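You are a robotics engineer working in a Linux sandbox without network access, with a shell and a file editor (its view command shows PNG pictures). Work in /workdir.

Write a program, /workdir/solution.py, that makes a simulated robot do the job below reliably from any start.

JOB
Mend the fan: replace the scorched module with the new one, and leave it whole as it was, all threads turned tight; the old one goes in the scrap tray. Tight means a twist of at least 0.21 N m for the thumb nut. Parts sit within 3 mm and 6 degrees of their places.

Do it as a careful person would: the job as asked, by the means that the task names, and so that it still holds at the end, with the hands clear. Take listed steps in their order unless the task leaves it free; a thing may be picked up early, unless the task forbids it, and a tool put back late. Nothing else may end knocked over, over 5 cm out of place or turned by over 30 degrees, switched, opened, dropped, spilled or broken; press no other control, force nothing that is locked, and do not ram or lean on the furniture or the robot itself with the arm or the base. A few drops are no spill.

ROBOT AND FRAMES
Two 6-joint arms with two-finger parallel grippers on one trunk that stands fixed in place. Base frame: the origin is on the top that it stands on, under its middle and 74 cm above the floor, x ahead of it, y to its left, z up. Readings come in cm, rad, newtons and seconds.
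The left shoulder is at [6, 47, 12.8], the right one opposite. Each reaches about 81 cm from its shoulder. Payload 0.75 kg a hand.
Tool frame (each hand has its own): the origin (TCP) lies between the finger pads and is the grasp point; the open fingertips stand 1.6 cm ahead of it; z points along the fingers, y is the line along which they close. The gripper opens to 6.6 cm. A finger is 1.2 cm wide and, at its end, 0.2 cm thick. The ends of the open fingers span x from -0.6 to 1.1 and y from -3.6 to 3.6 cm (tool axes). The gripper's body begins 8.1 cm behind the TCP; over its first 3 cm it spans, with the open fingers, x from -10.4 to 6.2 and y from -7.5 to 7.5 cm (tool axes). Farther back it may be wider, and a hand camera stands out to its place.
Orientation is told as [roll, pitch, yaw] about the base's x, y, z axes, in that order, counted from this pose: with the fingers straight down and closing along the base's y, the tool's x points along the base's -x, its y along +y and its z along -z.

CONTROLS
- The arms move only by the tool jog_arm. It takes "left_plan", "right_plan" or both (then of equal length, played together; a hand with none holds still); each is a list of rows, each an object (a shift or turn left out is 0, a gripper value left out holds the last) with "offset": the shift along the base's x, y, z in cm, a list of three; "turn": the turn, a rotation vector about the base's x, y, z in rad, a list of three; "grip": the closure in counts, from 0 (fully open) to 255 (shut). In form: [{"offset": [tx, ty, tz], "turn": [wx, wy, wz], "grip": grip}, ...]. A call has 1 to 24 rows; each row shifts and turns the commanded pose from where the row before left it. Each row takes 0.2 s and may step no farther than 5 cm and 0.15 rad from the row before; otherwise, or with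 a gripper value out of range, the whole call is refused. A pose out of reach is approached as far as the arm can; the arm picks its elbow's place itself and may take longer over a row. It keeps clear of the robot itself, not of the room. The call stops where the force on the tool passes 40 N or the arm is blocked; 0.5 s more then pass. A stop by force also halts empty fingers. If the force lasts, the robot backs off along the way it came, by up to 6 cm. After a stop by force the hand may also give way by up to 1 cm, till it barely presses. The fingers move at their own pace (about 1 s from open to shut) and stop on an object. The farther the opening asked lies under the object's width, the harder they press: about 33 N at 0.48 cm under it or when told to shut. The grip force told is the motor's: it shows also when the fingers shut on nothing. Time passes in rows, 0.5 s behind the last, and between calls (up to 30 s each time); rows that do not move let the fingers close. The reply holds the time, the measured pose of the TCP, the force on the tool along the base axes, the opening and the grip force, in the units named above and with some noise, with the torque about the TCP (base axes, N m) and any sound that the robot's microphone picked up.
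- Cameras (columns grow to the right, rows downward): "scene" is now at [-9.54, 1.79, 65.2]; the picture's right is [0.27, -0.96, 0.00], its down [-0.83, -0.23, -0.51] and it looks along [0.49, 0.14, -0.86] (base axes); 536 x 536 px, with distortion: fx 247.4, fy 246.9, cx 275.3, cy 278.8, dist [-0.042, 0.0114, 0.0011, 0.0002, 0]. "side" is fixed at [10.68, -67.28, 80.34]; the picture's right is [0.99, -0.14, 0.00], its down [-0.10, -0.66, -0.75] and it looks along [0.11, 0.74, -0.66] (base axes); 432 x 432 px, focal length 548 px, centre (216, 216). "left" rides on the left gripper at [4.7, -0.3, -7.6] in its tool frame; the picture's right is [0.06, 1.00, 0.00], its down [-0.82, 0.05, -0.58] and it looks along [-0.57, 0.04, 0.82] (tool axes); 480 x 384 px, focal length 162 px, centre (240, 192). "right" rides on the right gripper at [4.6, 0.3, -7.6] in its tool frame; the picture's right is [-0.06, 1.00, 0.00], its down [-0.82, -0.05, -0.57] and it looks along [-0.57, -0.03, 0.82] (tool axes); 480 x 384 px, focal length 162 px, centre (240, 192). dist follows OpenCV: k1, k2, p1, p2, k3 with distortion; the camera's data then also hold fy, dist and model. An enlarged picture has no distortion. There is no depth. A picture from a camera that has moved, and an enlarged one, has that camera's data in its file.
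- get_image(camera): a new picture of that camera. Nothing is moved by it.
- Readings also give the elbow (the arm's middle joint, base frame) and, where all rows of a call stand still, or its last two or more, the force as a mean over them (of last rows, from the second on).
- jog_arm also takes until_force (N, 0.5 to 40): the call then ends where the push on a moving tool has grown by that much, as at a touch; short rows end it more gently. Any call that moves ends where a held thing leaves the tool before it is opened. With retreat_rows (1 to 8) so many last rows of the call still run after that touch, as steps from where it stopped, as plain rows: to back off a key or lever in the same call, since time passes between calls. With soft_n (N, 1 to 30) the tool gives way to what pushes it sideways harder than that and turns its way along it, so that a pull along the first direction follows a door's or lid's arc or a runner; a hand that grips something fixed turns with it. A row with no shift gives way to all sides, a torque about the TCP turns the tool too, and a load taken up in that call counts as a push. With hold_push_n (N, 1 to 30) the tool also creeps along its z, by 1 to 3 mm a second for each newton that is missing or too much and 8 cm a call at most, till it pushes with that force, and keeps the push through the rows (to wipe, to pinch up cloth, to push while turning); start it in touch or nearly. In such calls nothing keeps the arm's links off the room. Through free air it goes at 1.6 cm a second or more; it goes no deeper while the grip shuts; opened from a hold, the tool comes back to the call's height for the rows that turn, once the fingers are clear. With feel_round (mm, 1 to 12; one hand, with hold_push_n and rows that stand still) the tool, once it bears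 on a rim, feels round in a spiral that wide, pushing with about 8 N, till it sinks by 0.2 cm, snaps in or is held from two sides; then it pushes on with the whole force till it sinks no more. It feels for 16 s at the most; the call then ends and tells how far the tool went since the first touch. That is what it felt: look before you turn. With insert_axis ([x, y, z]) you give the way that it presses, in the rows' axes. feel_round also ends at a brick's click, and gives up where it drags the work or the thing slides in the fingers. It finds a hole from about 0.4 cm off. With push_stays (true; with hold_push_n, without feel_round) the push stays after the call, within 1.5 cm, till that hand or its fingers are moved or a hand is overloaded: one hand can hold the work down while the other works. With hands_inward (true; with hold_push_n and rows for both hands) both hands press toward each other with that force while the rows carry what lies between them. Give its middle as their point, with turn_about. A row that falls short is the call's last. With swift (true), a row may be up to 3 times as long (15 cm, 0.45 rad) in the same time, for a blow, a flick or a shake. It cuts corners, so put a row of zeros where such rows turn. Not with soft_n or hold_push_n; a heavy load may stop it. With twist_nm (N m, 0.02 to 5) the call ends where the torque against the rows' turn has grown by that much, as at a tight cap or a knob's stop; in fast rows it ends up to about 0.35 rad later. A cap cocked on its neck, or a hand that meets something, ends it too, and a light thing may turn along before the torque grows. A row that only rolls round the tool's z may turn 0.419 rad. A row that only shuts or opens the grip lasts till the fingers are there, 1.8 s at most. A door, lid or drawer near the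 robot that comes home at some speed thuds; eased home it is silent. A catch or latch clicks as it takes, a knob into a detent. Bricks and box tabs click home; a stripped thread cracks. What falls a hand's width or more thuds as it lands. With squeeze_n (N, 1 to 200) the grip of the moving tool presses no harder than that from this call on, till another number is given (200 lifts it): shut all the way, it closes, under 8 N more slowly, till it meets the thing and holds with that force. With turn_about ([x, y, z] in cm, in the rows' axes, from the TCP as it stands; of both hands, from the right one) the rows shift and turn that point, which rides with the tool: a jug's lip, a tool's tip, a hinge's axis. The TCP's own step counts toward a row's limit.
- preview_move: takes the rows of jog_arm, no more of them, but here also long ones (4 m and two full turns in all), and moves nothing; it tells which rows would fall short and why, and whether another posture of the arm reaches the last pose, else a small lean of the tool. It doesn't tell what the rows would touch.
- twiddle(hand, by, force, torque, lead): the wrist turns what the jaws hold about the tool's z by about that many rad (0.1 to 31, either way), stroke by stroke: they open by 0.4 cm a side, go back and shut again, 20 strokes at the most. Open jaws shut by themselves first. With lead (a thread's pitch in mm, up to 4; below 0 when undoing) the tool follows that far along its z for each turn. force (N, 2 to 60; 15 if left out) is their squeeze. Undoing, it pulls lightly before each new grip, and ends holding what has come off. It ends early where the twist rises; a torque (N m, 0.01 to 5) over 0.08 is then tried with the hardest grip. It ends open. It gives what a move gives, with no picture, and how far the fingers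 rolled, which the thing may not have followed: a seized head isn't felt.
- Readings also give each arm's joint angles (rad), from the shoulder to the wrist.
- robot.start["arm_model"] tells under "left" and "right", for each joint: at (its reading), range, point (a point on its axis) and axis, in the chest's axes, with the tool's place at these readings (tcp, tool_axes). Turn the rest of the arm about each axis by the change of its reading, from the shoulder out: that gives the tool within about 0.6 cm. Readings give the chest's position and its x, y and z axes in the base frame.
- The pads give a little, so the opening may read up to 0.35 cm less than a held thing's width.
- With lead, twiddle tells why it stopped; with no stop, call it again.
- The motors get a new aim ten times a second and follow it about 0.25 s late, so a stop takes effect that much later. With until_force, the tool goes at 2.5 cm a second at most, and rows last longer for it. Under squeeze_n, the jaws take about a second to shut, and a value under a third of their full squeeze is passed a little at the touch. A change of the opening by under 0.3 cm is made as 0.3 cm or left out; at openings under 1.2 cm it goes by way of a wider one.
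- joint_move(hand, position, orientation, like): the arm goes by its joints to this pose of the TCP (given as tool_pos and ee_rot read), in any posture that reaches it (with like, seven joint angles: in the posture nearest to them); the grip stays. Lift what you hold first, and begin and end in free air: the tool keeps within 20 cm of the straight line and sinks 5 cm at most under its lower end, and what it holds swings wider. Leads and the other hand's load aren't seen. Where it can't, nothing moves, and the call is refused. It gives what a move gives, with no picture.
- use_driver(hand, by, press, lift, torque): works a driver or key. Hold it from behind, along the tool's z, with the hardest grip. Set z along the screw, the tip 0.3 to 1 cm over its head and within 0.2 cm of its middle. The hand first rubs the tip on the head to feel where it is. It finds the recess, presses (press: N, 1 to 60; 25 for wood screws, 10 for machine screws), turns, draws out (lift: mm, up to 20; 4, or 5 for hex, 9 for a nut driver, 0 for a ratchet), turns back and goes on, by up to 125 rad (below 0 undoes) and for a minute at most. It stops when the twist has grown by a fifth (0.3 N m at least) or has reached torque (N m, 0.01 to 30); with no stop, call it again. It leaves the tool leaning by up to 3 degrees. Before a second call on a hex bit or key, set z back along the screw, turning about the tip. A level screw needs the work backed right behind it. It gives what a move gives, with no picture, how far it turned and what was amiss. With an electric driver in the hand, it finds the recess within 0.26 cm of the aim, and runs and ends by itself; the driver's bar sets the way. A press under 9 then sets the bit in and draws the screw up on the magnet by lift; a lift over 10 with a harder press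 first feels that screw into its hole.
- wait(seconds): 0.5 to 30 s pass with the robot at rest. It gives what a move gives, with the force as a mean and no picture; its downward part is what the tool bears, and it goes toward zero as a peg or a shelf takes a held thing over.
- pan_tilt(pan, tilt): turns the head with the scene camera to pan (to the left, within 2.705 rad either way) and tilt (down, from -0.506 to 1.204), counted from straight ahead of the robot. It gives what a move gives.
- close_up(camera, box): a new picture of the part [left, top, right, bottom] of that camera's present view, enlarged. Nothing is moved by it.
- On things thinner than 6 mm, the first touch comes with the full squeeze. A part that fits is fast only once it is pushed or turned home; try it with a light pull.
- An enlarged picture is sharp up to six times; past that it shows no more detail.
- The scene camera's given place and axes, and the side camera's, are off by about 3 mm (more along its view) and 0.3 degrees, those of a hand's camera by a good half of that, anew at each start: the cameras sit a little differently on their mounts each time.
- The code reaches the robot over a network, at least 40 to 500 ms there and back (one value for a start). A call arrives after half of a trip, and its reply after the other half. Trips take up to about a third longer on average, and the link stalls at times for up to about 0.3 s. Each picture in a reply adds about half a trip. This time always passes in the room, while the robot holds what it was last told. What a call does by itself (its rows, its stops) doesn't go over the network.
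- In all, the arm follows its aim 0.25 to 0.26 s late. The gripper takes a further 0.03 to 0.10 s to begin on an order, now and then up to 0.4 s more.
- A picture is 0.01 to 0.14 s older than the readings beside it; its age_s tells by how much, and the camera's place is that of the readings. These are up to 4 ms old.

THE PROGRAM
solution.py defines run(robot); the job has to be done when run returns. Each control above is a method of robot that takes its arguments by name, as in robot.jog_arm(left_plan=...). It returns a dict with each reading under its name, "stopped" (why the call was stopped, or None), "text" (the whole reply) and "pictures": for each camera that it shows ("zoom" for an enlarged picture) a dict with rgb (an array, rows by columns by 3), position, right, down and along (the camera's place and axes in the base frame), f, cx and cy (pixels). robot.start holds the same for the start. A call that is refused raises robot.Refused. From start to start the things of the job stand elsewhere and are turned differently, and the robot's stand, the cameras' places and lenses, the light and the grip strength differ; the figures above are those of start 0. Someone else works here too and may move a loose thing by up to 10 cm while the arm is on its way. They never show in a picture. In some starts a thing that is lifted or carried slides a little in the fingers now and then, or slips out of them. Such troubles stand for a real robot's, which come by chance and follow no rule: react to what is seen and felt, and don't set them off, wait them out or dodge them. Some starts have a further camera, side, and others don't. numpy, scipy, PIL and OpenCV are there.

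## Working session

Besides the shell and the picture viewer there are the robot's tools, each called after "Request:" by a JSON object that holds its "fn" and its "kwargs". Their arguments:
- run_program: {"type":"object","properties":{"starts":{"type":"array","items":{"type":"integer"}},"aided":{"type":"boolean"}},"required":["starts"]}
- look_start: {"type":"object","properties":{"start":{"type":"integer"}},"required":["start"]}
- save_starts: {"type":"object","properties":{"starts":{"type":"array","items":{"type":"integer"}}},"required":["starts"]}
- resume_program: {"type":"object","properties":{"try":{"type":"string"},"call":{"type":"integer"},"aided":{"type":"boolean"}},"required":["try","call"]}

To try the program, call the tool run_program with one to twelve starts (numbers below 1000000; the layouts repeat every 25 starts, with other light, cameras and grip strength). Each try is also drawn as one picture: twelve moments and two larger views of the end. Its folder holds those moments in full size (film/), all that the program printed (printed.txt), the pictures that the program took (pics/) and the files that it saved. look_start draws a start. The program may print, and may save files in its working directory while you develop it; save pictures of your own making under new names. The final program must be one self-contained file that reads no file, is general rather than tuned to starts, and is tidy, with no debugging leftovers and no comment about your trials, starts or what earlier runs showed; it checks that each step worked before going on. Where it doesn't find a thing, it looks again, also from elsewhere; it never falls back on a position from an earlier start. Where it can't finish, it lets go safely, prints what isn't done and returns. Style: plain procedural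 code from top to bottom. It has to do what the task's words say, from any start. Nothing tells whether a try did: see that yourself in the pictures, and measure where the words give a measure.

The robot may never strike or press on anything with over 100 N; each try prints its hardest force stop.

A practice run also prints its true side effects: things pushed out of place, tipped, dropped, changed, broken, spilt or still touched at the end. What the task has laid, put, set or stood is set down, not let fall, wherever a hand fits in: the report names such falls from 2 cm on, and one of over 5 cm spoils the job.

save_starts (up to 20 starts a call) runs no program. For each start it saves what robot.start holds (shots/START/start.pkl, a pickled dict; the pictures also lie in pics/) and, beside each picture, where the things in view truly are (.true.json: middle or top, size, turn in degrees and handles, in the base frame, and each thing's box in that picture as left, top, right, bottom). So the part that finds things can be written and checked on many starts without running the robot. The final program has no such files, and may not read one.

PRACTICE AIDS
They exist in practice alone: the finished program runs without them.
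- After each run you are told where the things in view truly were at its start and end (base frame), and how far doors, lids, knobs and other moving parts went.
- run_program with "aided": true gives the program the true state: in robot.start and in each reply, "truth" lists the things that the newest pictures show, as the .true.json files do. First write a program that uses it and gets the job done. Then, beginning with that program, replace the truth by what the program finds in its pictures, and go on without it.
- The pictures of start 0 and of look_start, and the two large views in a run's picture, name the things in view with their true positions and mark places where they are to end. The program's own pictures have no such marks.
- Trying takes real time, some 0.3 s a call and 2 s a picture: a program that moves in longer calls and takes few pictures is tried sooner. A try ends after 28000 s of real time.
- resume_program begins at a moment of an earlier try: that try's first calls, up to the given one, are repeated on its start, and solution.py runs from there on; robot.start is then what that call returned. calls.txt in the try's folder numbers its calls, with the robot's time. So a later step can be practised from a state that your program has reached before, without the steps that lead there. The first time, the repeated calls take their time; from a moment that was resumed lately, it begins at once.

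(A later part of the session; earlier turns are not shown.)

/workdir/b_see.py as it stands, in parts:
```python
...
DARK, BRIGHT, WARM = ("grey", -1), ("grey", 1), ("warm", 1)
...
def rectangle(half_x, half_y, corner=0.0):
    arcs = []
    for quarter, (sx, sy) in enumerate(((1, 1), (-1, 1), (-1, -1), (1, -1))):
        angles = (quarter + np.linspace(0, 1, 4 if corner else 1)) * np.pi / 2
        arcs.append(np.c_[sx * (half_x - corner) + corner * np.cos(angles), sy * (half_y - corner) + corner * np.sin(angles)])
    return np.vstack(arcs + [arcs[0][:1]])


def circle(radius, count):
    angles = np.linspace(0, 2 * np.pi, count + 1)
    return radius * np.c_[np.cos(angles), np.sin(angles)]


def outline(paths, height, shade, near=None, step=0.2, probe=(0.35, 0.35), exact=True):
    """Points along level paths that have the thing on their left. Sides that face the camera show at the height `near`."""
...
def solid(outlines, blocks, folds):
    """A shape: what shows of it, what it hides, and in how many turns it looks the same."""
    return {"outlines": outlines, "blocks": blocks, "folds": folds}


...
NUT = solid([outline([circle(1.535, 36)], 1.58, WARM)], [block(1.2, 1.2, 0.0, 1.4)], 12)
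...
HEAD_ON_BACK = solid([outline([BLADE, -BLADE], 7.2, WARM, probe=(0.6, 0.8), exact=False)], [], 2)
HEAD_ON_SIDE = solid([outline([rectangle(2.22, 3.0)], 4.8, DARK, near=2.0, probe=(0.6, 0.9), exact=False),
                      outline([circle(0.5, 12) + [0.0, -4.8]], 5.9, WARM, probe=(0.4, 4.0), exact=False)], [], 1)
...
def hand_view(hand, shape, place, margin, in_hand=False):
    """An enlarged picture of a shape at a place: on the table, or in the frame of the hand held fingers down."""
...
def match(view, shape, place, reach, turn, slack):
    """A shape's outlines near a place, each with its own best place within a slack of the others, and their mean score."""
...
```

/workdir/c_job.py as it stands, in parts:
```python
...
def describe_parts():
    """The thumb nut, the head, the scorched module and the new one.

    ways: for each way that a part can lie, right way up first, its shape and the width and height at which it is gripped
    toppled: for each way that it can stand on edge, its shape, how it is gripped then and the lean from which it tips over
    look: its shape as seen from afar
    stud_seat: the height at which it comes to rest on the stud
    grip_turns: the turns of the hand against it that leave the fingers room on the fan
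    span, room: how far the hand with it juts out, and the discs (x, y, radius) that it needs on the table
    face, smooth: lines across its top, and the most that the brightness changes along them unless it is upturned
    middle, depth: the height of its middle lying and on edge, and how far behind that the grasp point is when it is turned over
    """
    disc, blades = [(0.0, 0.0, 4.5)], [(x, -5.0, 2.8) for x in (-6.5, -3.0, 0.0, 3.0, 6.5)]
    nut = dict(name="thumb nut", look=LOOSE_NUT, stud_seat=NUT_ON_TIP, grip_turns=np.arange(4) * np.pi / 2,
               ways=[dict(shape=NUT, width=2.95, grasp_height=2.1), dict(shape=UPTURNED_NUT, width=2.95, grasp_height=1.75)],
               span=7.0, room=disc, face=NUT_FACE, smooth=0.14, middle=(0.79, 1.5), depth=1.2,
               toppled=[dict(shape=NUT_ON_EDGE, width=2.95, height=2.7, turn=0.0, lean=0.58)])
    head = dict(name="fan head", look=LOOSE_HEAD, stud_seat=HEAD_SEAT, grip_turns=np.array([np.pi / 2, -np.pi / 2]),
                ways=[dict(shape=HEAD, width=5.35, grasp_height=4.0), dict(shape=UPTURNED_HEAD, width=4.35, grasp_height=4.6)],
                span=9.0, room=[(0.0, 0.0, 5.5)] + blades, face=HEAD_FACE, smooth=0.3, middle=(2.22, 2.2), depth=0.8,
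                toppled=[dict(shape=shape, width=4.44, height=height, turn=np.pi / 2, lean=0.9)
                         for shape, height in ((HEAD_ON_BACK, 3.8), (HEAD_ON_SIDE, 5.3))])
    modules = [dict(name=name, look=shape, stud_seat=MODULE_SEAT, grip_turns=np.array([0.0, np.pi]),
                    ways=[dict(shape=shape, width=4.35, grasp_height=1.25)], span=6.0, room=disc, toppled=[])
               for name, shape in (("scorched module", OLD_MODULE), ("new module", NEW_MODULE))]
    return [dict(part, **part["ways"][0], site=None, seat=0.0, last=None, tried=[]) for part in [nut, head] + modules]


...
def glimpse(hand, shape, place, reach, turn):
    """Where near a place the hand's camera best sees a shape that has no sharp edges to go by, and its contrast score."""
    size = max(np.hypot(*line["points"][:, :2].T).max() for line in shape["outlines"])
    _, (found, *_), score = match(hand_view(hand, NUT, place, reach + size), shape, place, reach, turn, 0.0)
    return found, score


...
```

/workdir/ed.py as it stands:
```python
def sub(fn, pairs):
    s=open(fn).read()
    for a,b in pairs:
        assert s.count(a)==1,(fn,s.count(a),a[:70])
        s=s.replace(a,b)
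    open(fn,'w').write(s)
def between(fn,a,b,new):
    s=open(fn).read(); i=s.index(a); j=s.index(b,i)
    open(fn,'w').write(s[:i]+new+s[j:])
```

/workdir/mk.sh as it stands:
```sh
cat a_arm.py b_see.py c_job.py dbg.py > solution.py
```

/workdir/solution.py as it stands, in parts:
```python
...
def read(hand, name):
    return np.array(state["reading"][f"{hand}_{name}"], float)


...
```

```bash
cd /workdir && cat b_see.py
```

```text
# ---------------------------------------------------------------- shapes of the things

DARK, BRIGHT, WARM = ("grey", -1), ("grey", 1), ("warm", 1)
MODULE_SEAT, HEAD_SEAT, NUT_SEAT, NUT_ON_TIP, STUD_TOP = 6.2, 6.8, 11.25, 11.87, 12.2
REST_TOP, TRAY_FLOOR, FINGER_LENGTH = 1.4, 0.4, 1.6


def rectangle(half_x, half_y, corner=0.0):
    arcs = []
    for quarter, (sx, sy) in enumerate(((1, 1), (-1, 1), (-1, -1), (1, -1))):
        angles = (quarter + np.linspace(0, 1, 4 if corner else 1)) * np.pi / 2
        arcs.append(np.c_[sx * (half_x - corner) + corner * np.cos(angles), sy * (half_y - corner) + corner * np.sin(angles)])
    return np.vstack(arcs + [arcs[0][:1]])


def circle(radius, count):
    angles = np.linspace(0, 2 * np.pi, count + 1)
    return radius * np.c_[np.cos(angles), np.sin(angles)]


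def outline(paths, height, shade, near=None, step=0.2, probe=(0.35, 0.35), exact=True):
    """Points along level paths that have the thing on their left. Sides that face the camera show at the height `near`."""
    points, normals = [], []
    for path in np.array(paths, float):
        for a, b in zip(path[:-1], path[1:]):
            length = np.linalg.norm(b - a)
            count = max(1, int(length / step))
            points += [[*(a + (b - a) * (k + 0.5) / count), height] for k in range(count)]
            normals += [[(b - a)[1] / length, -(b - a)[0] / length, 0.0]] * count
    return {"points": np.array(points), "normals": np.array(normals), "drop": 0.0 if near is None else height - near,
            "shade": shade, "probe": probe, "exact": exact}


def block(half_x, half_y, low, high, y=0.0):
    return np.array([[-half_x, y - half_y, low], [half_x, y + half_y, high]])


def solid(outlines, blocks, folds):
    """A shape: what shows of it, what it hides, and in how many turns it looks the same."""
    return {"outlines": outlines, "blocks": blocks, "folds": folds}


def stack(*layers):
    """One shape out of (shape, height) pairs."""
    return solid([dict(line, points=line["points"] + z * UP) for shape, z in layers for line in shape["outlines"]],
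                 [corners + z * UP for shape, z in layers for corners in shape["blocks"]],
                 min(shape["folds"] for shape, _ in layers))


FOOT = solid([outline([rectangle(6.2, 4.17, 1.3)], 0.6, DARK, step=0.3, probe=(0.3, 0.7))],
             [block(3.2, 0.9, 0.7, 5.2), block(3.0, 1.9, 5.0, 6.1), block(0.4, 0.4, MODULE_SEAT, STUD_TOP)], 2)
OLD_MODULE = solid([outline([rectangle(2.2, 2.2)], 0.6, WARM)], [block(2.15, 2.15, 0.0, 0.5)], 4)
NEW_MODULE = solid([outline([rectangle(2.2, 2.2)], 0.6, BRIGHT)], OLD_MODULE["blocks"], 4)
HEAD = solid([outline([rectangle(2.7, 2.19)], 4.45, DARK, near=np.nan),
              outline([circle(0.5, 12) + [0.0, -5.4]], 2.5, WARM, probe=(0.4, 0.6), exact=False)],
             [block(2.65, 2.15, 0.6, 4.4), block(1.3, 1.1, 1.1, 3.7, y=-3.3), block(7.7, 0.5, 1.8, 3.2, y=-5.0)], 1)
NUT = solid([outline([circle(1.535, 36)], 1.58, WARM)], [block(1.2, 1.2, 0.0, 1.4)], 12)
LOOSE_HEAD = solid([outline([rectangle(2.7, 2.19)], 4.45, DARK, near=0.3), HEAD["outlines"][1]], HEAD["blocks"], 1)
LOOSE_NUT = solid([outline([circle(1.535, 36)], 1.58, WARM, near=0.1),
                   outline([circle(0.3, 8)], 1.58, DARK, probe=(0.3, 0.6), exact=False)], NUT["blocks"], 12)
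UPTURNED_HEAD = solid([outline([rectangle(2.2, 2.19)], 4.45, DARK, near=np.nan),
                       outline([circle(0.5, 12) + [0.0, -5.4]], 1.95, WARM, probe=(0.4, 0.6), exact=False)],
                      [block(2.15, 2.15, 3.0, 4.4), block(2.75, 2.15, 0.0, 2.6),
                       block(1.3, 1.1, 0.7, 3.3, y=-3.3), block(7.7, 0.5, 1.3, 2.7, y=-5.0)], 1)
UPTURNED_NUT = solid([outline([circle(1.535, 36)], 1.0, WARM)], [block(1.2, 1.2, 0.0, 0.8)], 12)
NUT_PROFILE = np.array([[-0.5, -1.5], [0.5, -1.5], [0.5, -0.8], [1.1, -0.8]])
NUT_ON_EDGE = solid([outline([np.vstack([NUT_PROFILE, NUT_PROFILE[::-1] * [1, -1], NUT_PROFILE[:1]])], 2.0, WARM,
                             probe=(0.25, 0.45), exact=False)], [], 1)
BLADE = np.array([[0.6, 1.5], [1.5, 5.8], [0.6, 7.5], [-0.6, 7.5], [-1.5, 5.8], [-0.6, 1.5]])
HEAD_ON_BACK = solid([outline([BLADE, -BLADE], 7.2, WARM, probe=(0.6, 0.8), exact=False)], [], 2)
HEAD_ON_SIDE = solid([outline([rectangle(2.22, 3.0)], 4.8, DARK, near=2.0, probe=(0.6, 0.9), exact=False),
                      outline([circle(0.5, 12) + [0.0, -4.8]], 5.9, WARM, probe=(0.4, 4.0), exact=False)], [], 1)
HEAD_FACE = np.array([np.linspace([-2.45, y, 4.45], [2.45, y, 4.45], 50) for y in np.r_[-1.7:-0.6:0.1, 0.7:1.8:0.1]])
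NUT_FACE = np.array([np.linspace([*(0.55 * way), 1.58], [*(1.2 * way), 1.58], 24) for way in circle(1.0, 24)])
REST_END = np.array([[2.3, -1.4], [3.5, -1.4], [3.5, 1.4], [2.3, 1.4]])
MODULE_ON_REST = stack((NEW_MODULE, REST_TOP), (solid([outline([REST_END, -REST_END], REST_TOP, WARM, exact=False)], [], 2), 0.0))
TRAY = solid([outline([rectangle(6.5, 5.0, 1.0)], 2.2, BRIGHT, step=0.5, probe=(0.2, 0.45)),
              outline([rectangle(6.1, 4.6, 0.7)], 2.2, DARK, step=0.5, probe=(0.4, 0.2), exact=False)], [], 2)
HAND_BODY = np.array([block(1.2, 3.9, -FINGER_LENGTH, 40.0), block(2.2, 5.2, 2.5, 40.0), block(2.5, 7.5, 7.0, 40.0),
                      [[-6.2, -2.2, 7.2], [0.0, 2.2, 40.0]], [[0.0, -2.8, 8.0], [10.4, 2.8, 40.0]]])
FINGER_END = np.array([[-0.70, 3.70], [-0.79, 3.355], [0.28, 3.355], [0.95, 3.70]])
FINGERTIPS = solid([outline([path], -FINGER_LENGTH, DARK, step=0.08, probe=(0.15, 0.15))
                    for path in (FINGER_END, FINGER_END[::-1] * [1, -1])], [], 1)


# ---------------------------------------------------------------- cameras

def from_tool(view, tcp, tool):
    """A hand's view as it is with the tool at this pose."""
    eye, axes = state[view["hand"]]["mount"]
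    return dict(view, tcp=tcp, tool=tool, eye=tcp + tool @ eye, axes=axes @ tool.T)


def tilted(view, tilt):
    return from_tool(view, view["tcp"], matrix([*tilt, 0.0]) @ view["tool"]) if view["hand"] else view


def as_view(picture, hand=None):
    rgb = picture["rgb"].astype(np.float32)
    view = {"hand": hand, "f": picture["f"], "centre": np.array([picture["cx"], picture["cy"]]),
            "eye": np.array(picture["position"], float),
            "axes": orthonormal([picture["right"], picture["down"], picture["along"]]),
            "rgb": rgb, "grey": np.log(rgb.mean(axis=2) + 8), "warm": 0.5 * np.log((rgb[..., 0] + 12) / (rgb[..., 2] + 12))}
    if not hand:
        return view
    eye, axes = state[hand]["told_mount"]
    tool = view["axes"].T @ axes
    view.update(opening=float(read(hand, "grip_width")), held=state[hand]["held"])
    return from_tool(view, view["eye"] - tool @ eye, true_axes(hand, tool))


def project(view, points):
    rays = (points - view["eye"]) @ view["axes"].T
    return view["centre"] + view["f"] * rays[..., :2] / np.maximum(rays[..., 2:], 0.1)


def placed(points, place):
    return points @ spin(place[3]).T + place[:3]


def box_around(view, points, size):
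    """The part of a picture of this size that shows the points."""
    pixels = project(view, points)
    low, high = pixels.min(axis=0), pixels.max(axis=0)
    half = size / 2 * np.clip(((high - low) / size).max(), 1 / 6, 1)
    middle = np.clip((low + high) / 2, half, size - half)
    return np.r_[middle - half, middle + half].tolist()


def hand_view(hand, shape, place, margin, in_hand=False):
    """An enlarged picture of a shape at a place: on the table, or in the frame of the hand held fingers down."""
    position, axes = tool_pose(hand)
    pose = (np.zeros(3), FINGERS_DOWN) if in_hand else (position, true_axes(hand, axes))
    points = np.vstack([line["points"] + margin * line["normals"] for line in shape["outlines"]])
    lens = state[hand]["lens"]
    box = box_around(from_tool(dict(lens, hand=hand), *pose), placed(points, place), 2 * lens["centre"])
    view = as_view(call("close_up", camera=hand, box=box)["pictures"]["zoom"], hand)
    return from_tool(dict(view, held=None), *pose) if in_hand else view


def table_view(middle, reach):
    """A picture of a part of the table from the head."""
    call("pan_tilt", pan=float(np.arctan2(middle[1], max(middle[0], 0) + 10)), tilt=1.15)
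    whole = as_view(call("get_image", camera="scene")["pictures"]["scene"])
    points = np.c_[middle[:2] + circle(max(reach, 28.0), 8), np.zeros(9)]
    box = box_around(whole, points, np.array(whole["rgb"].shape[1::-1]))
    return without_paper(as_view(call("close_up", camera="scene", box=box)["pictures"]["zoom"]))


def without_paper(view):
    """A view with any large sheet of paper blanked out: its drawings look like the parts."""
    pale = (view["grey"] > np.median(view["grey"]) + 0.3) & (np.abs(view["warm"] - np.median(view["warm"])) < 0.15)
    blank = np.zeros(pale.shape, np.uint8)
    for contour in cv2.findContours(pale.astype(np.uint8), cv2.RETR_EXTERNAL, cv2.CHAIN_APPROX_SIMPLE)[0]:
        if cv2.contourArea(contour) > 170 * (view["f"] / view["eye"][2]) ** 2:
            cv2.fillPoly(blank, [cv2.convexHull(contour)], 1)
    return dict(view, **{channel: np.where(blank, np.float32(np.nan), view[channel]) for channel in ("grey", "warm")})


# ---------------------------------------------------------------- finding shapes in pictures

def sample(image, pixels):
    at = (pixels - 0.5).astype(np.float32)
    return cv2.remap(image, at[..., 0], at[..., 1], cv2.INTER_LINEAR, borderMode=cv2.BORDER_CONSTANT, borderValue=np.nan)


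def crosses(eye, points, blocks, beyond):
    """Which rays from the eye pass through a block before they have gone `beyond` times the way to their point."""
    way = points - eye + 1e-9
    hit = np.zeros(len(points), bool)
    for low, high in blocks:
        a, b = (low - eye) / way, (high - eye) / way
        enter, leave = np.minimum(a, b).max(axis=1), np.maximum(a, b).min(axis=1)
        hit |= (leave > np.maximum(enter, 0)) & (enter < beyond)
    return hit


def behind_hand(view, points):
    """Which points the fingers, or the part between them, hide."""
    eye, points = ((p - view["tcp"]) @ view["tool"] @ FINGERS_DOWN for p in (view["eye"], points))
    gap = view["opening"] / 2 - 0.25
    fingers = [block(half_x, 3.0, low, high, y=side * (gap + 3.0))
               for side in (-1, 1) for half_x, low, high in ((0.9, -1.9, 0.0), (1.7, 0.0, 2.5), (2.6, 2.5, 7.0))]
    hidden = crosses(eye, points, fingers, 1.1)
    if view["held"]:
        hold = view["held"]["hold"]
        eye, points = ((p - hold[:3]) @ spin(hold[3]) for p in (eye, points))
        hidden |= crosses(eye, points, [corners + [[-0.2], [0.2]] for corners in view["held"]["shape"]["blocks"]], 1.0)
    return hidden


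def in_sight(view, shape, place):
    """The outlines of a shape at a place, cut down to the points that the view can show."""
    eye = spin(-place[3]) @ (view["eye"] - place[:3])
    seen = []
    for line in shape["outlines"]:
        points, normals = line["points"].copy(), line["normals"]
        points[((eye - points) * normals).sum(axis=1) > 0.0, 2] -= line["drop"]
        keep = np.isfinite(points[:, 2])
        points, normals = points[keep], normals[keep]
        beside = points + 0.2 * normals
        pixels = project(view, placed(points, place))
        keep = ((pixels > 5) & (pixels < np.array(view["rgb"].shape[1::-1]) - 5)).all(axis=1)
        if line["exact"]:
            keep &= ~crosses(eye, beside, shape["blocks"], 50 if line["shade"] is DARK else 0.99)
        if view["hand"]:
            keep &= ~behind_hand(view, placed(beside, place))
        if keep.sum() > 3:
            seen.append(dict(line, points=points[keep], normals=normals[keep]))
    return seen


def flatten(view, image, middle, height, cells, pitch):
    """A picture redrawn on a level plane, as a square of 2 cells + 1 on a side with x along its rows."""
    steps = np.arange(-cells, cells + 1) * pitch
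    x, y = np.meshgrid(middle[0] + steps, middle[1] + steps)
    size = view["f"] * pitch / np.linalg.norm(np.r_[middle[:2], height] - view["eye"])
    pixels = project(view, np.dstack([x, y, np.full(x.shape, height)]))
    return sample(cv2.GaussianBlur(image, (0, 0), max(0.6 * size, 0.5)), pixels)


def contrast_maps(view, lines, middle, yaws, cells, pitch):
    """For every outline, yaw and shift on the table: how well the picture shows the contrast expected across it."""
    margin = int(max(np.hypot(*line["points"][:, :2].T).max() + line["probe"][1] for line in lines) / pitch) + 3
    side, planes = 2 * cells + 1, {}
    maps = np.zeros((len(lines), len(yaws), side, side), np.float32)
    for n, line in enumerate(lines):
        channel, sign = line["shade"]
        every = max(1, len(line["points"]) // 40)
        points, normals = line["points"][::every], line["normals"][::every]
        for z in set(points[:, 2]):
            planes[z] = flatten(view, view[channel], middle, middle[2] + z, cells + margin, pitch) * np.float32(4 * sign)
        for k, yaw in enumerate(yaws):
            inner, outer = (np.round((points + d * normals) @ spin(yaw).T / pitch).astype(int) + margin
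                            for d in (-line["probe"][0], line["probe"][1]))
            for z, a, b in zip(points[:, 2], inner, outer):
                step = planes[z][a[1]:a[1] + side, a[0]:a[0] + side] - planes[z][b[1]:b[1] + side, b[0]:b[0] + side]
                maps[n, k] += np.fmax(np.minimum(step, 1), -0.3) / len(points)
            maps[n, k] = cv2.GaussianBlur(maps[n, k], (3, 3), 0.15 / pitch)
    return maps


def candidates(view, shape, middle, reach):
    """The three likeliest places of a shape within a wide reach, at any yaw."""
    pitch = 0.3
    cells, yaws = int(reach / pitch), np.arange(0, 2 * np.pi / shape["folds"], 0.12)
    total = np.zeros((len(yaws), 2 * cells + 1, 2 * cells + 1))
    for some in np.array_split(np.arange(len(yaws)), len(yaws) // 4):
        lines = in_sight(view, shape, np.r_[middle[:3], yaws[some].mean()]) or shape["outlines"]
        total[some] = contrast_maps(view, lines, middle, yaws[some], cells, pitch).mean(axis=0)
    for _ in range(3):
        k, row, column = np.unravel_index(total.argmax(), total.shape)
        yield np.array([middle[0] + (column - cells) * pitch, middle[1] + (row - cells) * pitch, middle[2], yaws[k]])
        total[:, max(row - 12, 0):row + 13, max(column - 12, 0):column + 13] = -np.inf


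def summit(scores):
    """The index of the highest score; where the top is flat, of its middle."""
    top = np.argwhere(scores > scores.max() - 0.015)
    return top[np.argmin(((top - top.mean(axis=0)) ** 2).sum(axis=1))]


def match(view, shape, place, reach, turn, slack):
    """A shape's outlines near a place, each with its own best place within a slack of the others, and their mean score."""
    lines = in_sight(view, shape, place)
    if not lines:
        return [], [place], 0.0
    pitch = 0.125
    cells, spare = int((reach + slack) / pitch), int(slack / pitch)
    yaws = place[3] + np.arange(-int(turn / 0.05), int(turn / 0.05) + 1) * 0.05
    maps = contrast_maps(view, lines, place, yaws, cells, pitch)
    total = maximum_filter(maps, (1, 1, 2 * spare + 1, 2 * spare + 1)).sum(axis=0) + 0.1 * maps.sum(axis=0)
    k, row, column = summit(total)
    top, left = max(row - spare, 0), max(column - spare, 0)
    windows, places = maps[:, k, top:row + spare + 1, left:column + spare + 1], []
    for window in windows:
        r, c = summit(window)
        places.append(np.array([place[0] + (left + c - cells) * pitch, place[1] + (top + r - cells) * pitch, place[2], yaws[k]]))
    return lines, places, windows.max(axis=(1, 2)).mean()


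def edges_near(view, line, place, reach):
    """The sharp edges across an outline's points: the whole outline is shifted onto the best first, then each point."""
    pixels = project(view, placed(line["points"], place))
    outward, along = ((project(view, placed(line["points"] + 0.01 * way, place)) - pixels) / 0.01
                      for way in (line["normals"], np.cross(UP, line["normals"])))
    along /= np.linalg.norm(along, axis=1)[:, None]
    across = along[:, ::-1] * [1, -1]
    across *= np.sign((across * outward).sum(axis=1))[:, None]
    scale = (across * outward).sum(axis=1)
    half = int(2 * (1.8 * reach * scale.max() + 8))
    steps = np.arange(-half, half + 1) / 2
    channel, sign = line["shade"]
    image = (view["rgb"] @ np.float32([1, 0, -1] if channel == "warm" else [1 / 3] * 3)) * -sign
    profile = np.mean([sample(image, pixels[:, None] + t * along[:, None] + steps[:, None] * across[:, None])
                       for t in range(-4, 5)], axis=0)
    rise = np.nan_to_num(np.gradient(profile, axis=1)) * 2
    rise = gaussian_filter1d(rise, 1.5, axis=1) - 0.9 * gaussian_filter1d(rise, 6.0, axis=1)
    shifts = np.array([(x, y) for x in np.linspace(-1, 1, 25) for y in np.linspace(-1, 1, 25)])
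    moved = scale[:, None] * (line["normals"][:, :2] @ shifts.T) * reach
    strength = maximum_filter(np.sqrt(rise.clip(0, 9)), (1, 1 + 2 * int(reach * scale.mean() / 6)))
    votes = np.take_along_axis(strength, np.round(2 * moved).astype(int) + half, axis=1).sum(axis=0)
    apart = steps - moved[:, np.argmax(votes * (1 - 0.05 * (shifts ** 2).sum(axis=1))), None]
    apart /= np.maximum(reach * scale / 4, 2.0)[:, None]
    peaks = (rise > np.roll(rise, 1, axis=1)) & (rise >= np.roll(rise, -1, axis=1)) & (np.abs(apart) <= 1)
    best = np.argmax(rise * peaks * np.exp(-0.5 * apart ** 2), axis=1).clip(1, len(steps) - 2)
    before, at, after = (rise[np.arange(len(best)), best + d] for d in (-1, 0, 1))
    offset = steps[best] + 0.25 * (before - after) / np.minimum(before - 2 * at + after, -1e-6)
    good = peaks[np.arange(len(best)), best] & (at > max(0.4, 0.06 * np.percentile(at, 75)))
    return line["points"][good], (pixels + offset[:, None] * across)[good], (across / scale[:, None])[good]


def solve(view, marks, values, prior, doubt, loose):
    """The place (x, y, z, yaw) and the tilt of the tool that bring marked points onto their edges, and what each misses by."""
    points, pixels, across = marks

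    def misses(v):
        return ((project(tilted(view, v[4:]), placed(points, v)) - pixels) * across).sum(axis=1)

    weights = 1.0
    for _ in range(3):
        values = least_squares(lambda v: np.r_[weights * misses(v) / 0.05, (v - prior) / doubt],
                               values, method="lm", max_nfev=100).x
        weights = 1 / np.sqrt(1 + (misses(values) / loose) ** 2)
    return values, misses(values)


def refine(view, shape, values, prior, doubt, reaches):
    """Draw a shape onto the sharp edges, in ever narrower steps. Returns its place and the share of its edges found."""
    for reach in reaches:
        seen = tilted(view, values[4:])
        lines = [line for line in in_sight(seen, shape, values) if line["exact"]]
        if not lines:
            return prior, 0.0
        marks = [np.vstack(part) for part in zip(*(edges_near(seen, line, values, reach) for line in lines))]
        values, misses = solve(view, marks, values, prior, doubt, max(reach / 8, 0.02))
    return values, (np.abs(misses) < 0.04).sum() / sum(len(line["points"]) for line in lines)


def fit(view, shape, prior, doubt, reach, turn, slack):
    """Fit a shape to a view. Returns its place with the tool's tilt, its contrast score and the share of its edges found."""
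    values = prior
    for wide in (reach, slack):
        seen = tilted(view, values[4:])
        lines, places, _ = match(seen, shape, values[:4], wide, turn, slack)
        if not lines:
            return prior, 0.0, 0.0
        points = np.vstack([line["points"] for line in lines] * 2)
        pixels = np.vstack([project(seen, placed(line["points"], at)) for line, at in zip(lines, places)] * 2)
        size = np.linalg.norm(placed(points, places[0]) - seen["eye"], axis=1)[:, None] / view["f"] / 3
        marks = points, pixels, size * np.repeat(np.eye(2), len(points) // 2, axis=0)
        values, _ = solve(view, marks, np.r_[np.mean(places, axis=0), values[4:]], prior, doubt, 0.1)
    values, share = max((refine(view, shape, start, prior, doubt, (0.9, 0.4, 0.2, 0.1)[first:])
                         for start in (values, prior) for first in (0, 1)), key=lambda found: found[1])
    return values, match(tilted(view, values[4:]), shape, values[:4], 0.13, 0.0, 0.13)[2], share
```

```bash
cd /workdir && cat a_arm.py; cat dbg.py
```

```text
"""Mend the stove fan: take off the thumb nut and the head, swap the scorched module for the new one, and screw it together again.

Lengths are in cm, angles in rad. A place is (x, y, z, yaw) in the base frame.
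"""
import cv2
import numpy as np
from scipy.ndimage import distance_transform_edt, gaussian_filter1d, map_coordinates, maximum_filter
from scipy.optimize import least_squares
from scipy.spatial.transform import Rotation

HANDS = ("left", "right")
UP = np.array([0.0, 0.0, 1.0])
FINGERS_DOWN = np.diag([-1.0, 1.0, -1.0])
REAL_JOINTS = [0, 1, 3, 4, 5, 6]
FRICTION_BAND = np.array([2.6, 10.0, 7.0, 3.2, 4.0, 3.2]) * 1e-3
JOINT_STIFFNESS = 25000.0
FULL_OPENING = 6.6

state = {}


class Mishap(Exception):
    """A step has gone wrong."""


# ---------------------------------------------------------------- geometry

def spin(angle):
    c, s = np.cos(angle), np.sin(angle)
    return np.array([[c, -s, 0.0], [s, c, 0.0], [0.0, 0.0, 1.0]])


def matrix(rotvec):
    return cv2.Rodrigues(np.array(rotvec, float))[0]


def rotvec(mat):
    return Rotation.from_matrix(mat).as_rotvec()


def wrap(angle, period=2 * np.pi):
    return (angle + period / 2) % period - period / 2


def orthonormal(mat):
    u, _, v = np.linalg.svd(np.array(mat, float))
    return u @ v


# ---------------------------------------------------------------- arms

def call(name, **arguments):
    try:
        reply = getattr(state["robot"], name)(**arguments)
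    except state["robot"].Refused as reason:
        raise Mishap(f"{name} was refused: {reason}")
    if "left_tool_pos" in reply:
        state["reading"] = reply
    return reply


def read(hand, name):
    return np.array(state["reading"][f"{hand}_{name}"], float)


def tool_pose(hand):
    return read(hand, "tool_pos"), Rotation.from_euler("xyz", read(hand, "ee_rot")).as_matrix() @ FINGERS_DOWN


def forward(hand, q):
    """Tool position, tool axes and Jacobian at the joint angles q."""
    arm = state[hand]
    turn, shift, points, axes = np.eye(3), np.zeros(3), [], []
    for point, axis, angle in zip(arm["points"], arm["axes"], q - arm["at"]):
        points.append(turn @ point + shift)
        axes.append(turn @ axis)
        step = matrix(axis * angle)
        shift = shift + turn @ (point - step @ point)
        turn = turn @ step
    tcp = turn @ arm["tcp"] + shift
    axes = np.array(axes)
    return tcp, turn @ arm["tool_axes"], np.vstack([np.cross(axes, tcp - np.array(points)).T, axes.T])


def inverse(hand, position, axes):
    """Joint angles for a tool pose, or None where the arm cannot take it."""
    q = read(hand, "joint angles")[REAL_JOINTS]
    for _ in range(40):
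        p, r, jacobian = forward(hand, q)
        step = np.linalg.lstsq(jacobian, np.r_[position - p, rotvec(axes @ r.T)], rcond=None)[0]
        q = q + step * min(1.0, 0.3 / max(np.abs(step).max(), 1e-9))
        if q[4] < 0:
            q[3:] = q[3] + np.pi, -q[4], q[5] + np.pi
        if np.abs(step).max() < 1e-6:
            q[3:] = wrap(q[3:])
            low, high = state[hand]["range"].T
            return q if (q > low - 0.01).all() and (q < high + 0.01).all() else None
    return None


def joints(hand):
    q = inverse(hand, *tool_pose(hand))
    return read(hand, "joint angles")[REAL_JOINTS] if q is None else q


def aimed_joints(hand):
    q = inverse(hand, *state[hand]["aim"])
    return joints(hand) if q is None else q


def wrist_axes(hand, q):
    """The axes of the three wrist joints as columns; their zero errors turn the tool away from its reading."""
    return forward(hand, q)[2][3:, 3:]


def true_axes(hand, read_axes):
    return matrix(wrist_axes(hand, joints(hand)) @ state[hand]["wrist_error"]) @ read_axes


def set_up(robot):
    state.clear()
    state.update(robot=robot, reading=robot.start)
    chest = np.array(robot.start["chest position"], float)
    for hand in HANDS:
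        model = robot.start["arm_model"][hand]
        axes = np.array(model["axis"], float)[REAL_JOINTS]
        position, tool_axes = tool_pose(hand)
        picture = robot.start["pictures"].get(hand) or call("get_image", camera=hand)["pictures"][hand]
        mount = (tool_axes.T @ (np.array(picture["position"]) - position),
                 orthonormal([picture["right"], picture["down"], picture["along"]]) @ tool_axes)
        state[hand] = {
            "at": np.array(model["at"])[REAL_JOINTS],
            "range": np.array(model["range"])[REAL_JOINTS],
            "points": np.array(model["point"])[REAL_JOINTS] + chest,
            "axes": axes / np.linalg.norm(axes, axis=1)[:, None],
            "tcp": np.array(model["tcp"]) + chest,
            "tool_axes": orthonormal(np.array(model["tool_axes"]).T),
            "aim": (position + UP, spin(read(hand, "ee_rot")[2]) @ FINGERS_DOWN),
            "lean": np.zeros(6),
            "wrist_error": np.zeros(3),
            "told_mount": mount,
            "mount": mount,
            "lens": {"f": picture["f"], "centre": np.array([picture["cx"], picture["cy"]])},
            "held": None,
            "calibrated": False,
        }


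def grips(hand, part):
    return abs(read(hand, "grip_width") - part["width"]) < 0.45


def play(hand, rows, **options):
    """Run rows on one arm, keeping track of the commanded pose and of where each joint lies in its friction band.

    Returns whether a twist that was asked for has ended the rows.
    """
    arm = state[hand]
    before, aimed = joints(hand), aimed_joints(hand)
    for first in range(0, len(rows), 24):
        batch = rows[first:first + 24]
        reply = call("jog_arm", **{f"{hand}_plan": batch}, **options)
        for row in batch:
            arm["aim"] = (arm["aim"][0] + row.get("offset", 0.0), matrix(row.get("turn", [0, 0, 0])) @ arm["aim"][1])
        if reply["stopped"] or f"{hand} hand out of reach" in reply["text"]:
            position, axes = tool_pose(hand)
            arm["aim"] = (position + 0.7 * UP, matrix(-0.011 * forward(hand, joints(hand))[2][3:, 1]) @ axes)
        if reply["stopped"]:
            if "twist_nm" not in options:
                raise Mishap(reply["stopped"])
            return True
    went = joints(hand) - before
    slack = np.clip(arm["lean"] + (aimed_joints(hand) - aimed - went) / FRICTION_BAND, -1, 1)
    arm["lean"] = np.where(np.abs(went) > 0.003, np.sign(went), slack)
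    if arm["held"] and not grips(hand, arm["held"]):
        raise Mishap(f"the {arm['held']['name']} has slipped")
    return False


def move(hand, position, axes, pace=2.0):
    """One straight move of the measured tool pose.

    Joints that change direction are led through their friction band. A stretched arm goes slowly, as its friction reads as force.
    """
    arm, aimed, goal = state[hand], aimed_joints(hand), inverse(hand, position, axes)
    if goal is None:
        raise Mishap(f"the {hand} arm cannot reach {np.round(position, 1)}")
    change = goal - joints(hand)
    lean = np.where(np.abs(change) > 0.001, np.sign(change), arm["lean"])
    first = aimed + FRICTION_BAND * (lean - arm["lean"])
    ends = [forward(hand, q)[0] for q in (first, first + change)]
    elbow_pace = 0.06 * max(min(goal[2], aimed[2]), 0.4) ** 2
    turning = np.abs(change[[0, 3, 5]]).sum() + np.linalg.norm(axes[:, 2] - arm["aim"][1][:, 2])
    count = int(max(np.linalg.norm(ends[1] - ends[0]) / pace, turning / 0.11, abs(change[2]) / elbow_pace)) + 1
    rows, (p, r, _) = [], forward(hand, aimed)
    for share in np.arange(1, count + 1) / count:
        next_p, next_r = ends[0] + share * (ends[1] - ends[0]), forward(hand, first + share * change)[1]
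        rows.append({"offset": (next_p - p).tolist(), "turn": rotvec(next_r @ r.T).tolist()})
        p, r = next_p, next_r
    play(hand, rows)


def settle(hand, position, axes, within=0.06):
    """Move gently, then correct until the readings are at the pose."""
    for _ in range(6):
        p, r = tool_pose(hand)
        off = position - p
        if np.hypot(*off[:2]) < within and abs(off[2]) < 2 * within and np.linalg.norm(rotvec(axes @ r.T)) < 0.12 * within:
            return
        move(hand, position, axes, 0.6)
        if read(hand, "contact_force")[2] > 15.0:
            raise Mishap(f"something is in the way of the {hand} hand")
    if np.linalg.norm(position - read(hand, "tool_pos")) > within + 1.0:
        raise Mishap(f"the {hand} hand does not get to {np.round(position, 1)}")


def press(hand, force):
    """Bear down harder by so many newtons, commanding the joints just as that load bends them, so that no side force arises."""
    aimed = aimed_joints(hand)
    position, axes, jacobian = forward(hand, aimed)
    next_position, next_axes, _ = forward(hand, aimed - force * jacobian[2] / JOINT_STIFFNESS)
    lean = state[hand]["lean"]
    play(hand, [{"offset": (next_position - position).tolist(), "turn": rotvec(next_axes @ axes.T).tolist()}])
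    state[hand]["lean"] = lean


import pickle, time, os, traceback
np.set_printoptions(precision=2, suppress=True, linewidth=200)
TRUTH, FITS, D = {}, [], dict(n=0, depth=0)
OUT = open('trace.txt', 'w'); LOG = open('moves.txt', 'w')
def say(*a):
    print(f"{D['n']:4d} {state['reading']['t']:6.1f}", ' ' * D['depth'], *a, file=OUT, flush=True)
def tru(*names):
    return ' '.join(f"{n.split()[-1] if 'module' not in n else n[:3]}={TRUTH[n].get('centre')}/{TRUTH[n].get('yaw')}{'T%d' % TRUTH[n]['tilt'] if TRUTH[n].get('tilt', 0) > 3 else ''}" for n in names if n in TRUTH)
ALL = ('stove fan foot', 'stove fan head', 'thumb nut', 'new module', 'scorched module')
_call = call
def call(name, **arguments):
    D['n'] += 1
    reply = _call(name, **arguments)
    for t in reply.get('truth') or []: TRUTH[t['name']] = t
    if 'left_tool_pos' in reply:
        h = 'right' if 'right_plan' in arguments else 'left'
        rows = arguments.get(h + '_plan', [])
        LOG.write(f"{D['n']} {reply['t']} {name} {len(rows)} d {np.sum([r.get('offset', [0,0,0]) for r in rows], axis=0)} p {read(h,'tool_pos')} q6 {read(h,'joint angles')[6]} F {read(h,'contact_force')} Tz {read(h,'wrist_torque')[2]} w {read(h,'grip_width')}\n"); LOG.flush()
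    extra = [l for l in reply.get('text', '').split('\n') if not l.startswith(('left_', 'right_', 'chest', 'head pan', 't:'))]
    if 'out of reach' in reply.get('text', ''): say('SHORT', [l[:200] for l in extra if 'out of reach' in l])
    if reply.get('stopped'): say('STOP', name, reply['stopped'][:150])
    elif name == 'jog_arm' and 'sound' in reply.get('text', ''): say('SOUND', extra)
    return reply
_play = play
JL = []
def play(hand, rows, **o):
    ok = False
    try:
        r = _play(hand, rows, **o); ok = not r
        return r
    finally:
        q = joints(hand)
        JL.append(dict(n=D['n'], hand=hand, ok=ok, q=q, aim=inverse(hand, *state[hand]['aim']), J=forward(hand, q)[2], F=read(hand, 'contact_force'), T=read(hand, 'wrist_torque'),
                       rows=len(rows), grip='grip' in rows[0], held=state[hand]['held'] and state[hand]['held']['name'], lean=state[hand]['lean'].copy(), t=state['reading']['t']))
_fit = fit
def fit(view, shape, prior, doubt, *a):
    values, score, share = _fit(view, shape, prior, doubt, *a)
    d = values - prior
    say(f"fit#{len(FITS)} {len(shape['outlines'])} at", values[:3], f"d(mm) {d[:3]*10} dyaw {np.degrees(d[3]):.1f} tilt {np.degrees(values[4:])} sc {score:.2f} sh {share:.2f}")
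    v = {k: x for k, x in view.items() if k not in ('rgb', 'grey', 'warm')}
    if v.get('held'): v['held'] = dict(v['held'])
    FITS.append(dict(n=D['n'], view=v, shape=shape, prior=prior.copy(), doubt=doubt, args=a, values=values.copy(), score=score, share=share,
                     mount={h: state[h]['mount'] for h in HANDS}, truth=dict(TRUTH)))
    return values, score, share
def _wrap(name, show=None, enter=True):
    f = globals()[name]
    def g(*a, **k):
        if enter: say('>', name, *[x['name'] for x in a if isinstance(x, dict) and 'name' in x])
        D['depth'] += 1
        try: r = f(*a, **k)
        finally: D['depth'] -= 1
        if show: say('<', name, show(r, *a))
        return r
    globals()[name] = g
def _pose(h): return f"tcp {read(h,'tool_pos')} F {read(h,'contact_force')} Tz {read(h,'wrist_torque')[2]}"
_guesses = guesses
def guesses(site):
    for p in _guesses(site):
        say('guess', site['name'], p, tru(*ALL) if site['place'] is not None else ''); yield p
_candidates = candidates
VIEWS = []
def candidates(view, shape, middle, reach):
    VIEWS.append(dict(n=D['n'], view={k: x for k, x in view.items() if k not in ('rgb', 'grey', 'warm', 'held')}, shape=shape, middle=middle, reach=reach, truth=dict(TRUTH), mount={h: state[h]['mount'] for h in HANDS}))
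    say('search', view['hand'] or 'scene', middle[:2], reach)
    return _candidates(view, shape, middle, reach)
_roll = roll
def roll(hand, angle, step, **o):
    r = _roll(hand, angle, step, **o)
    if abs(angle) < 0.1: say(f"step {angle:.3f} q6 {joints(hand)[5]:.3f} Tz {read(hand,'wrist_torque')[2]} Fz {read(hand,'contact_force')[2]} z {read(hand,'tool_pos')[2]}", tru('stove fan foot', 'thumb nut'))
    return r
_wrap('bear_down', lambda r, h, f: f"{r:.1f} " + _pose(h), False)
_wrap('free_spot', lambda r, *a: r, False)
_wrap('calibrate', lambda r, h, f: f"wrist {np.degrees(state[h]['wrist_error'])} mount {10*(state[h]['mount'][0]-state[h]['told_mount'][0])} {np.degrees(rotvec(state[h]['mount'][1].T@state[h]['told_mount'][1]))}")
_wrap('lower', lambda r, h, p, *a: f"left {r:.2f} side {10*(read(h,'tool_pos')-p)[:2]} " + _pose(h), False)
_wrap('lift', lambda r, h, p, *a: f"side {10*(read(h,'tool_pos')-p)[:2]} " + _pose(h), False)
_wrap('grasp', lambda r, h, p, *a: f"{p['name']} w {read(h,'grip_width')} " + _pose(h) + ' ' + tru('stove fan foot', 'thumb nut'), False)
_wrap('turn_nut', lambda r, h, n, *a: f"{r} q6 {joints(h)[5]:.2f} seat {n['seat']:.2f} " + _pose(h), False)
_wrap('lies_at', lambda r, *a: r, False)
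_wrap('recover', lambda r, *a: tru(*ALL))
_wrap('tighten', lambda r, *a: f"{r} " + tru('stove fan foot', 'thumb nut'))
_wrap('glimpse', lambda r, *a: f"{r} " + tru('thumb nut'), False)
_wrap('shows_top', lambda r, *a: r, False)
for _n in ('pick_off', 'tip_over', 'pinch', 'roll_over', 'locate', 'take', 'set_down', 'put_on_stud', 'unscrew', 'screw_down', 'shift_fan'): _wrap(_n, lambda r, *a: tru(*ALL))
def print(*a, _p=print, **k):
    _p(*a, **k)
    if not k: say('PRINT', *a)
_run = run
def run(robot):
    try: _run(robot)
    except Exception: print(traceback.format_exc()[-400:])
    say('END', tru(*ALL))
    pickle.dump(VIEWS, open('views.pkl', 'wb')); pickle.dump(FITS, open('fits.pkl', 'wb')); pickle.dump(JL, open('joints.pkl', 'wb'))
```

```bash
cd /workdir && cat > /tmp/e7.py <<'EOF'
from ed import *
sub('b_see.py', [('''HEAD_ON_SIDE = solid([outline([rectangle(2.22, 3.0)], 4.8, DARK, near=2.0, probe=(0.6, 0.9), exact=False),
                      outline([circle(0.5, 12) + [0.0, -4.8]], 5.9, WARM, probe=(0.4, 4.0), exact=False)], [], 1)
''', '')])
sub('c_job.py', [('''                toppled=[dict(shape=shape, width=4.44, height=height, turn=np.pi / 2, lean=0.9)
                         for shape, height in ((HEAD_ON_BACK, 3.8), (HEAD_ON_SIDE, 5.3))])''',
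'''                toppled=[dict(shape=HEAD_ON_BACK, width=4.44, height=3.8, turn=np.pi / 2, lean=0.9)])'''),
('''    size = max(np.hypot(*line["points"][:, :2].T).max() for line in shape["outlines"])
    _, (found, *_), score = match(hand_view(hand, NUT, place, reach + size), shape, place, reach, turn, 0.0)
    return found, score''',
'''    view = hand_view(hand, NUT, place, reach + np.abs(shape["outlines"][0]["points"][:, :2]).max())
    for share in (1.0, 0.2):
        _, (place, *_), score = match(view, shape, place, share * reach, share * turn, 0.0)
    return place, score''')])
EOF
python /tmp/e7.py 2>&1 || PYTHONPATH=. python /tmp/e7.py; sh mk.sh; echo 'COUNT, PICS = 2, False' >> solution.py; cat exp_back.py >> solution.py; python -c "import ast;ast.parse(open('solution.py').read())"
```

```text
(no output)
```

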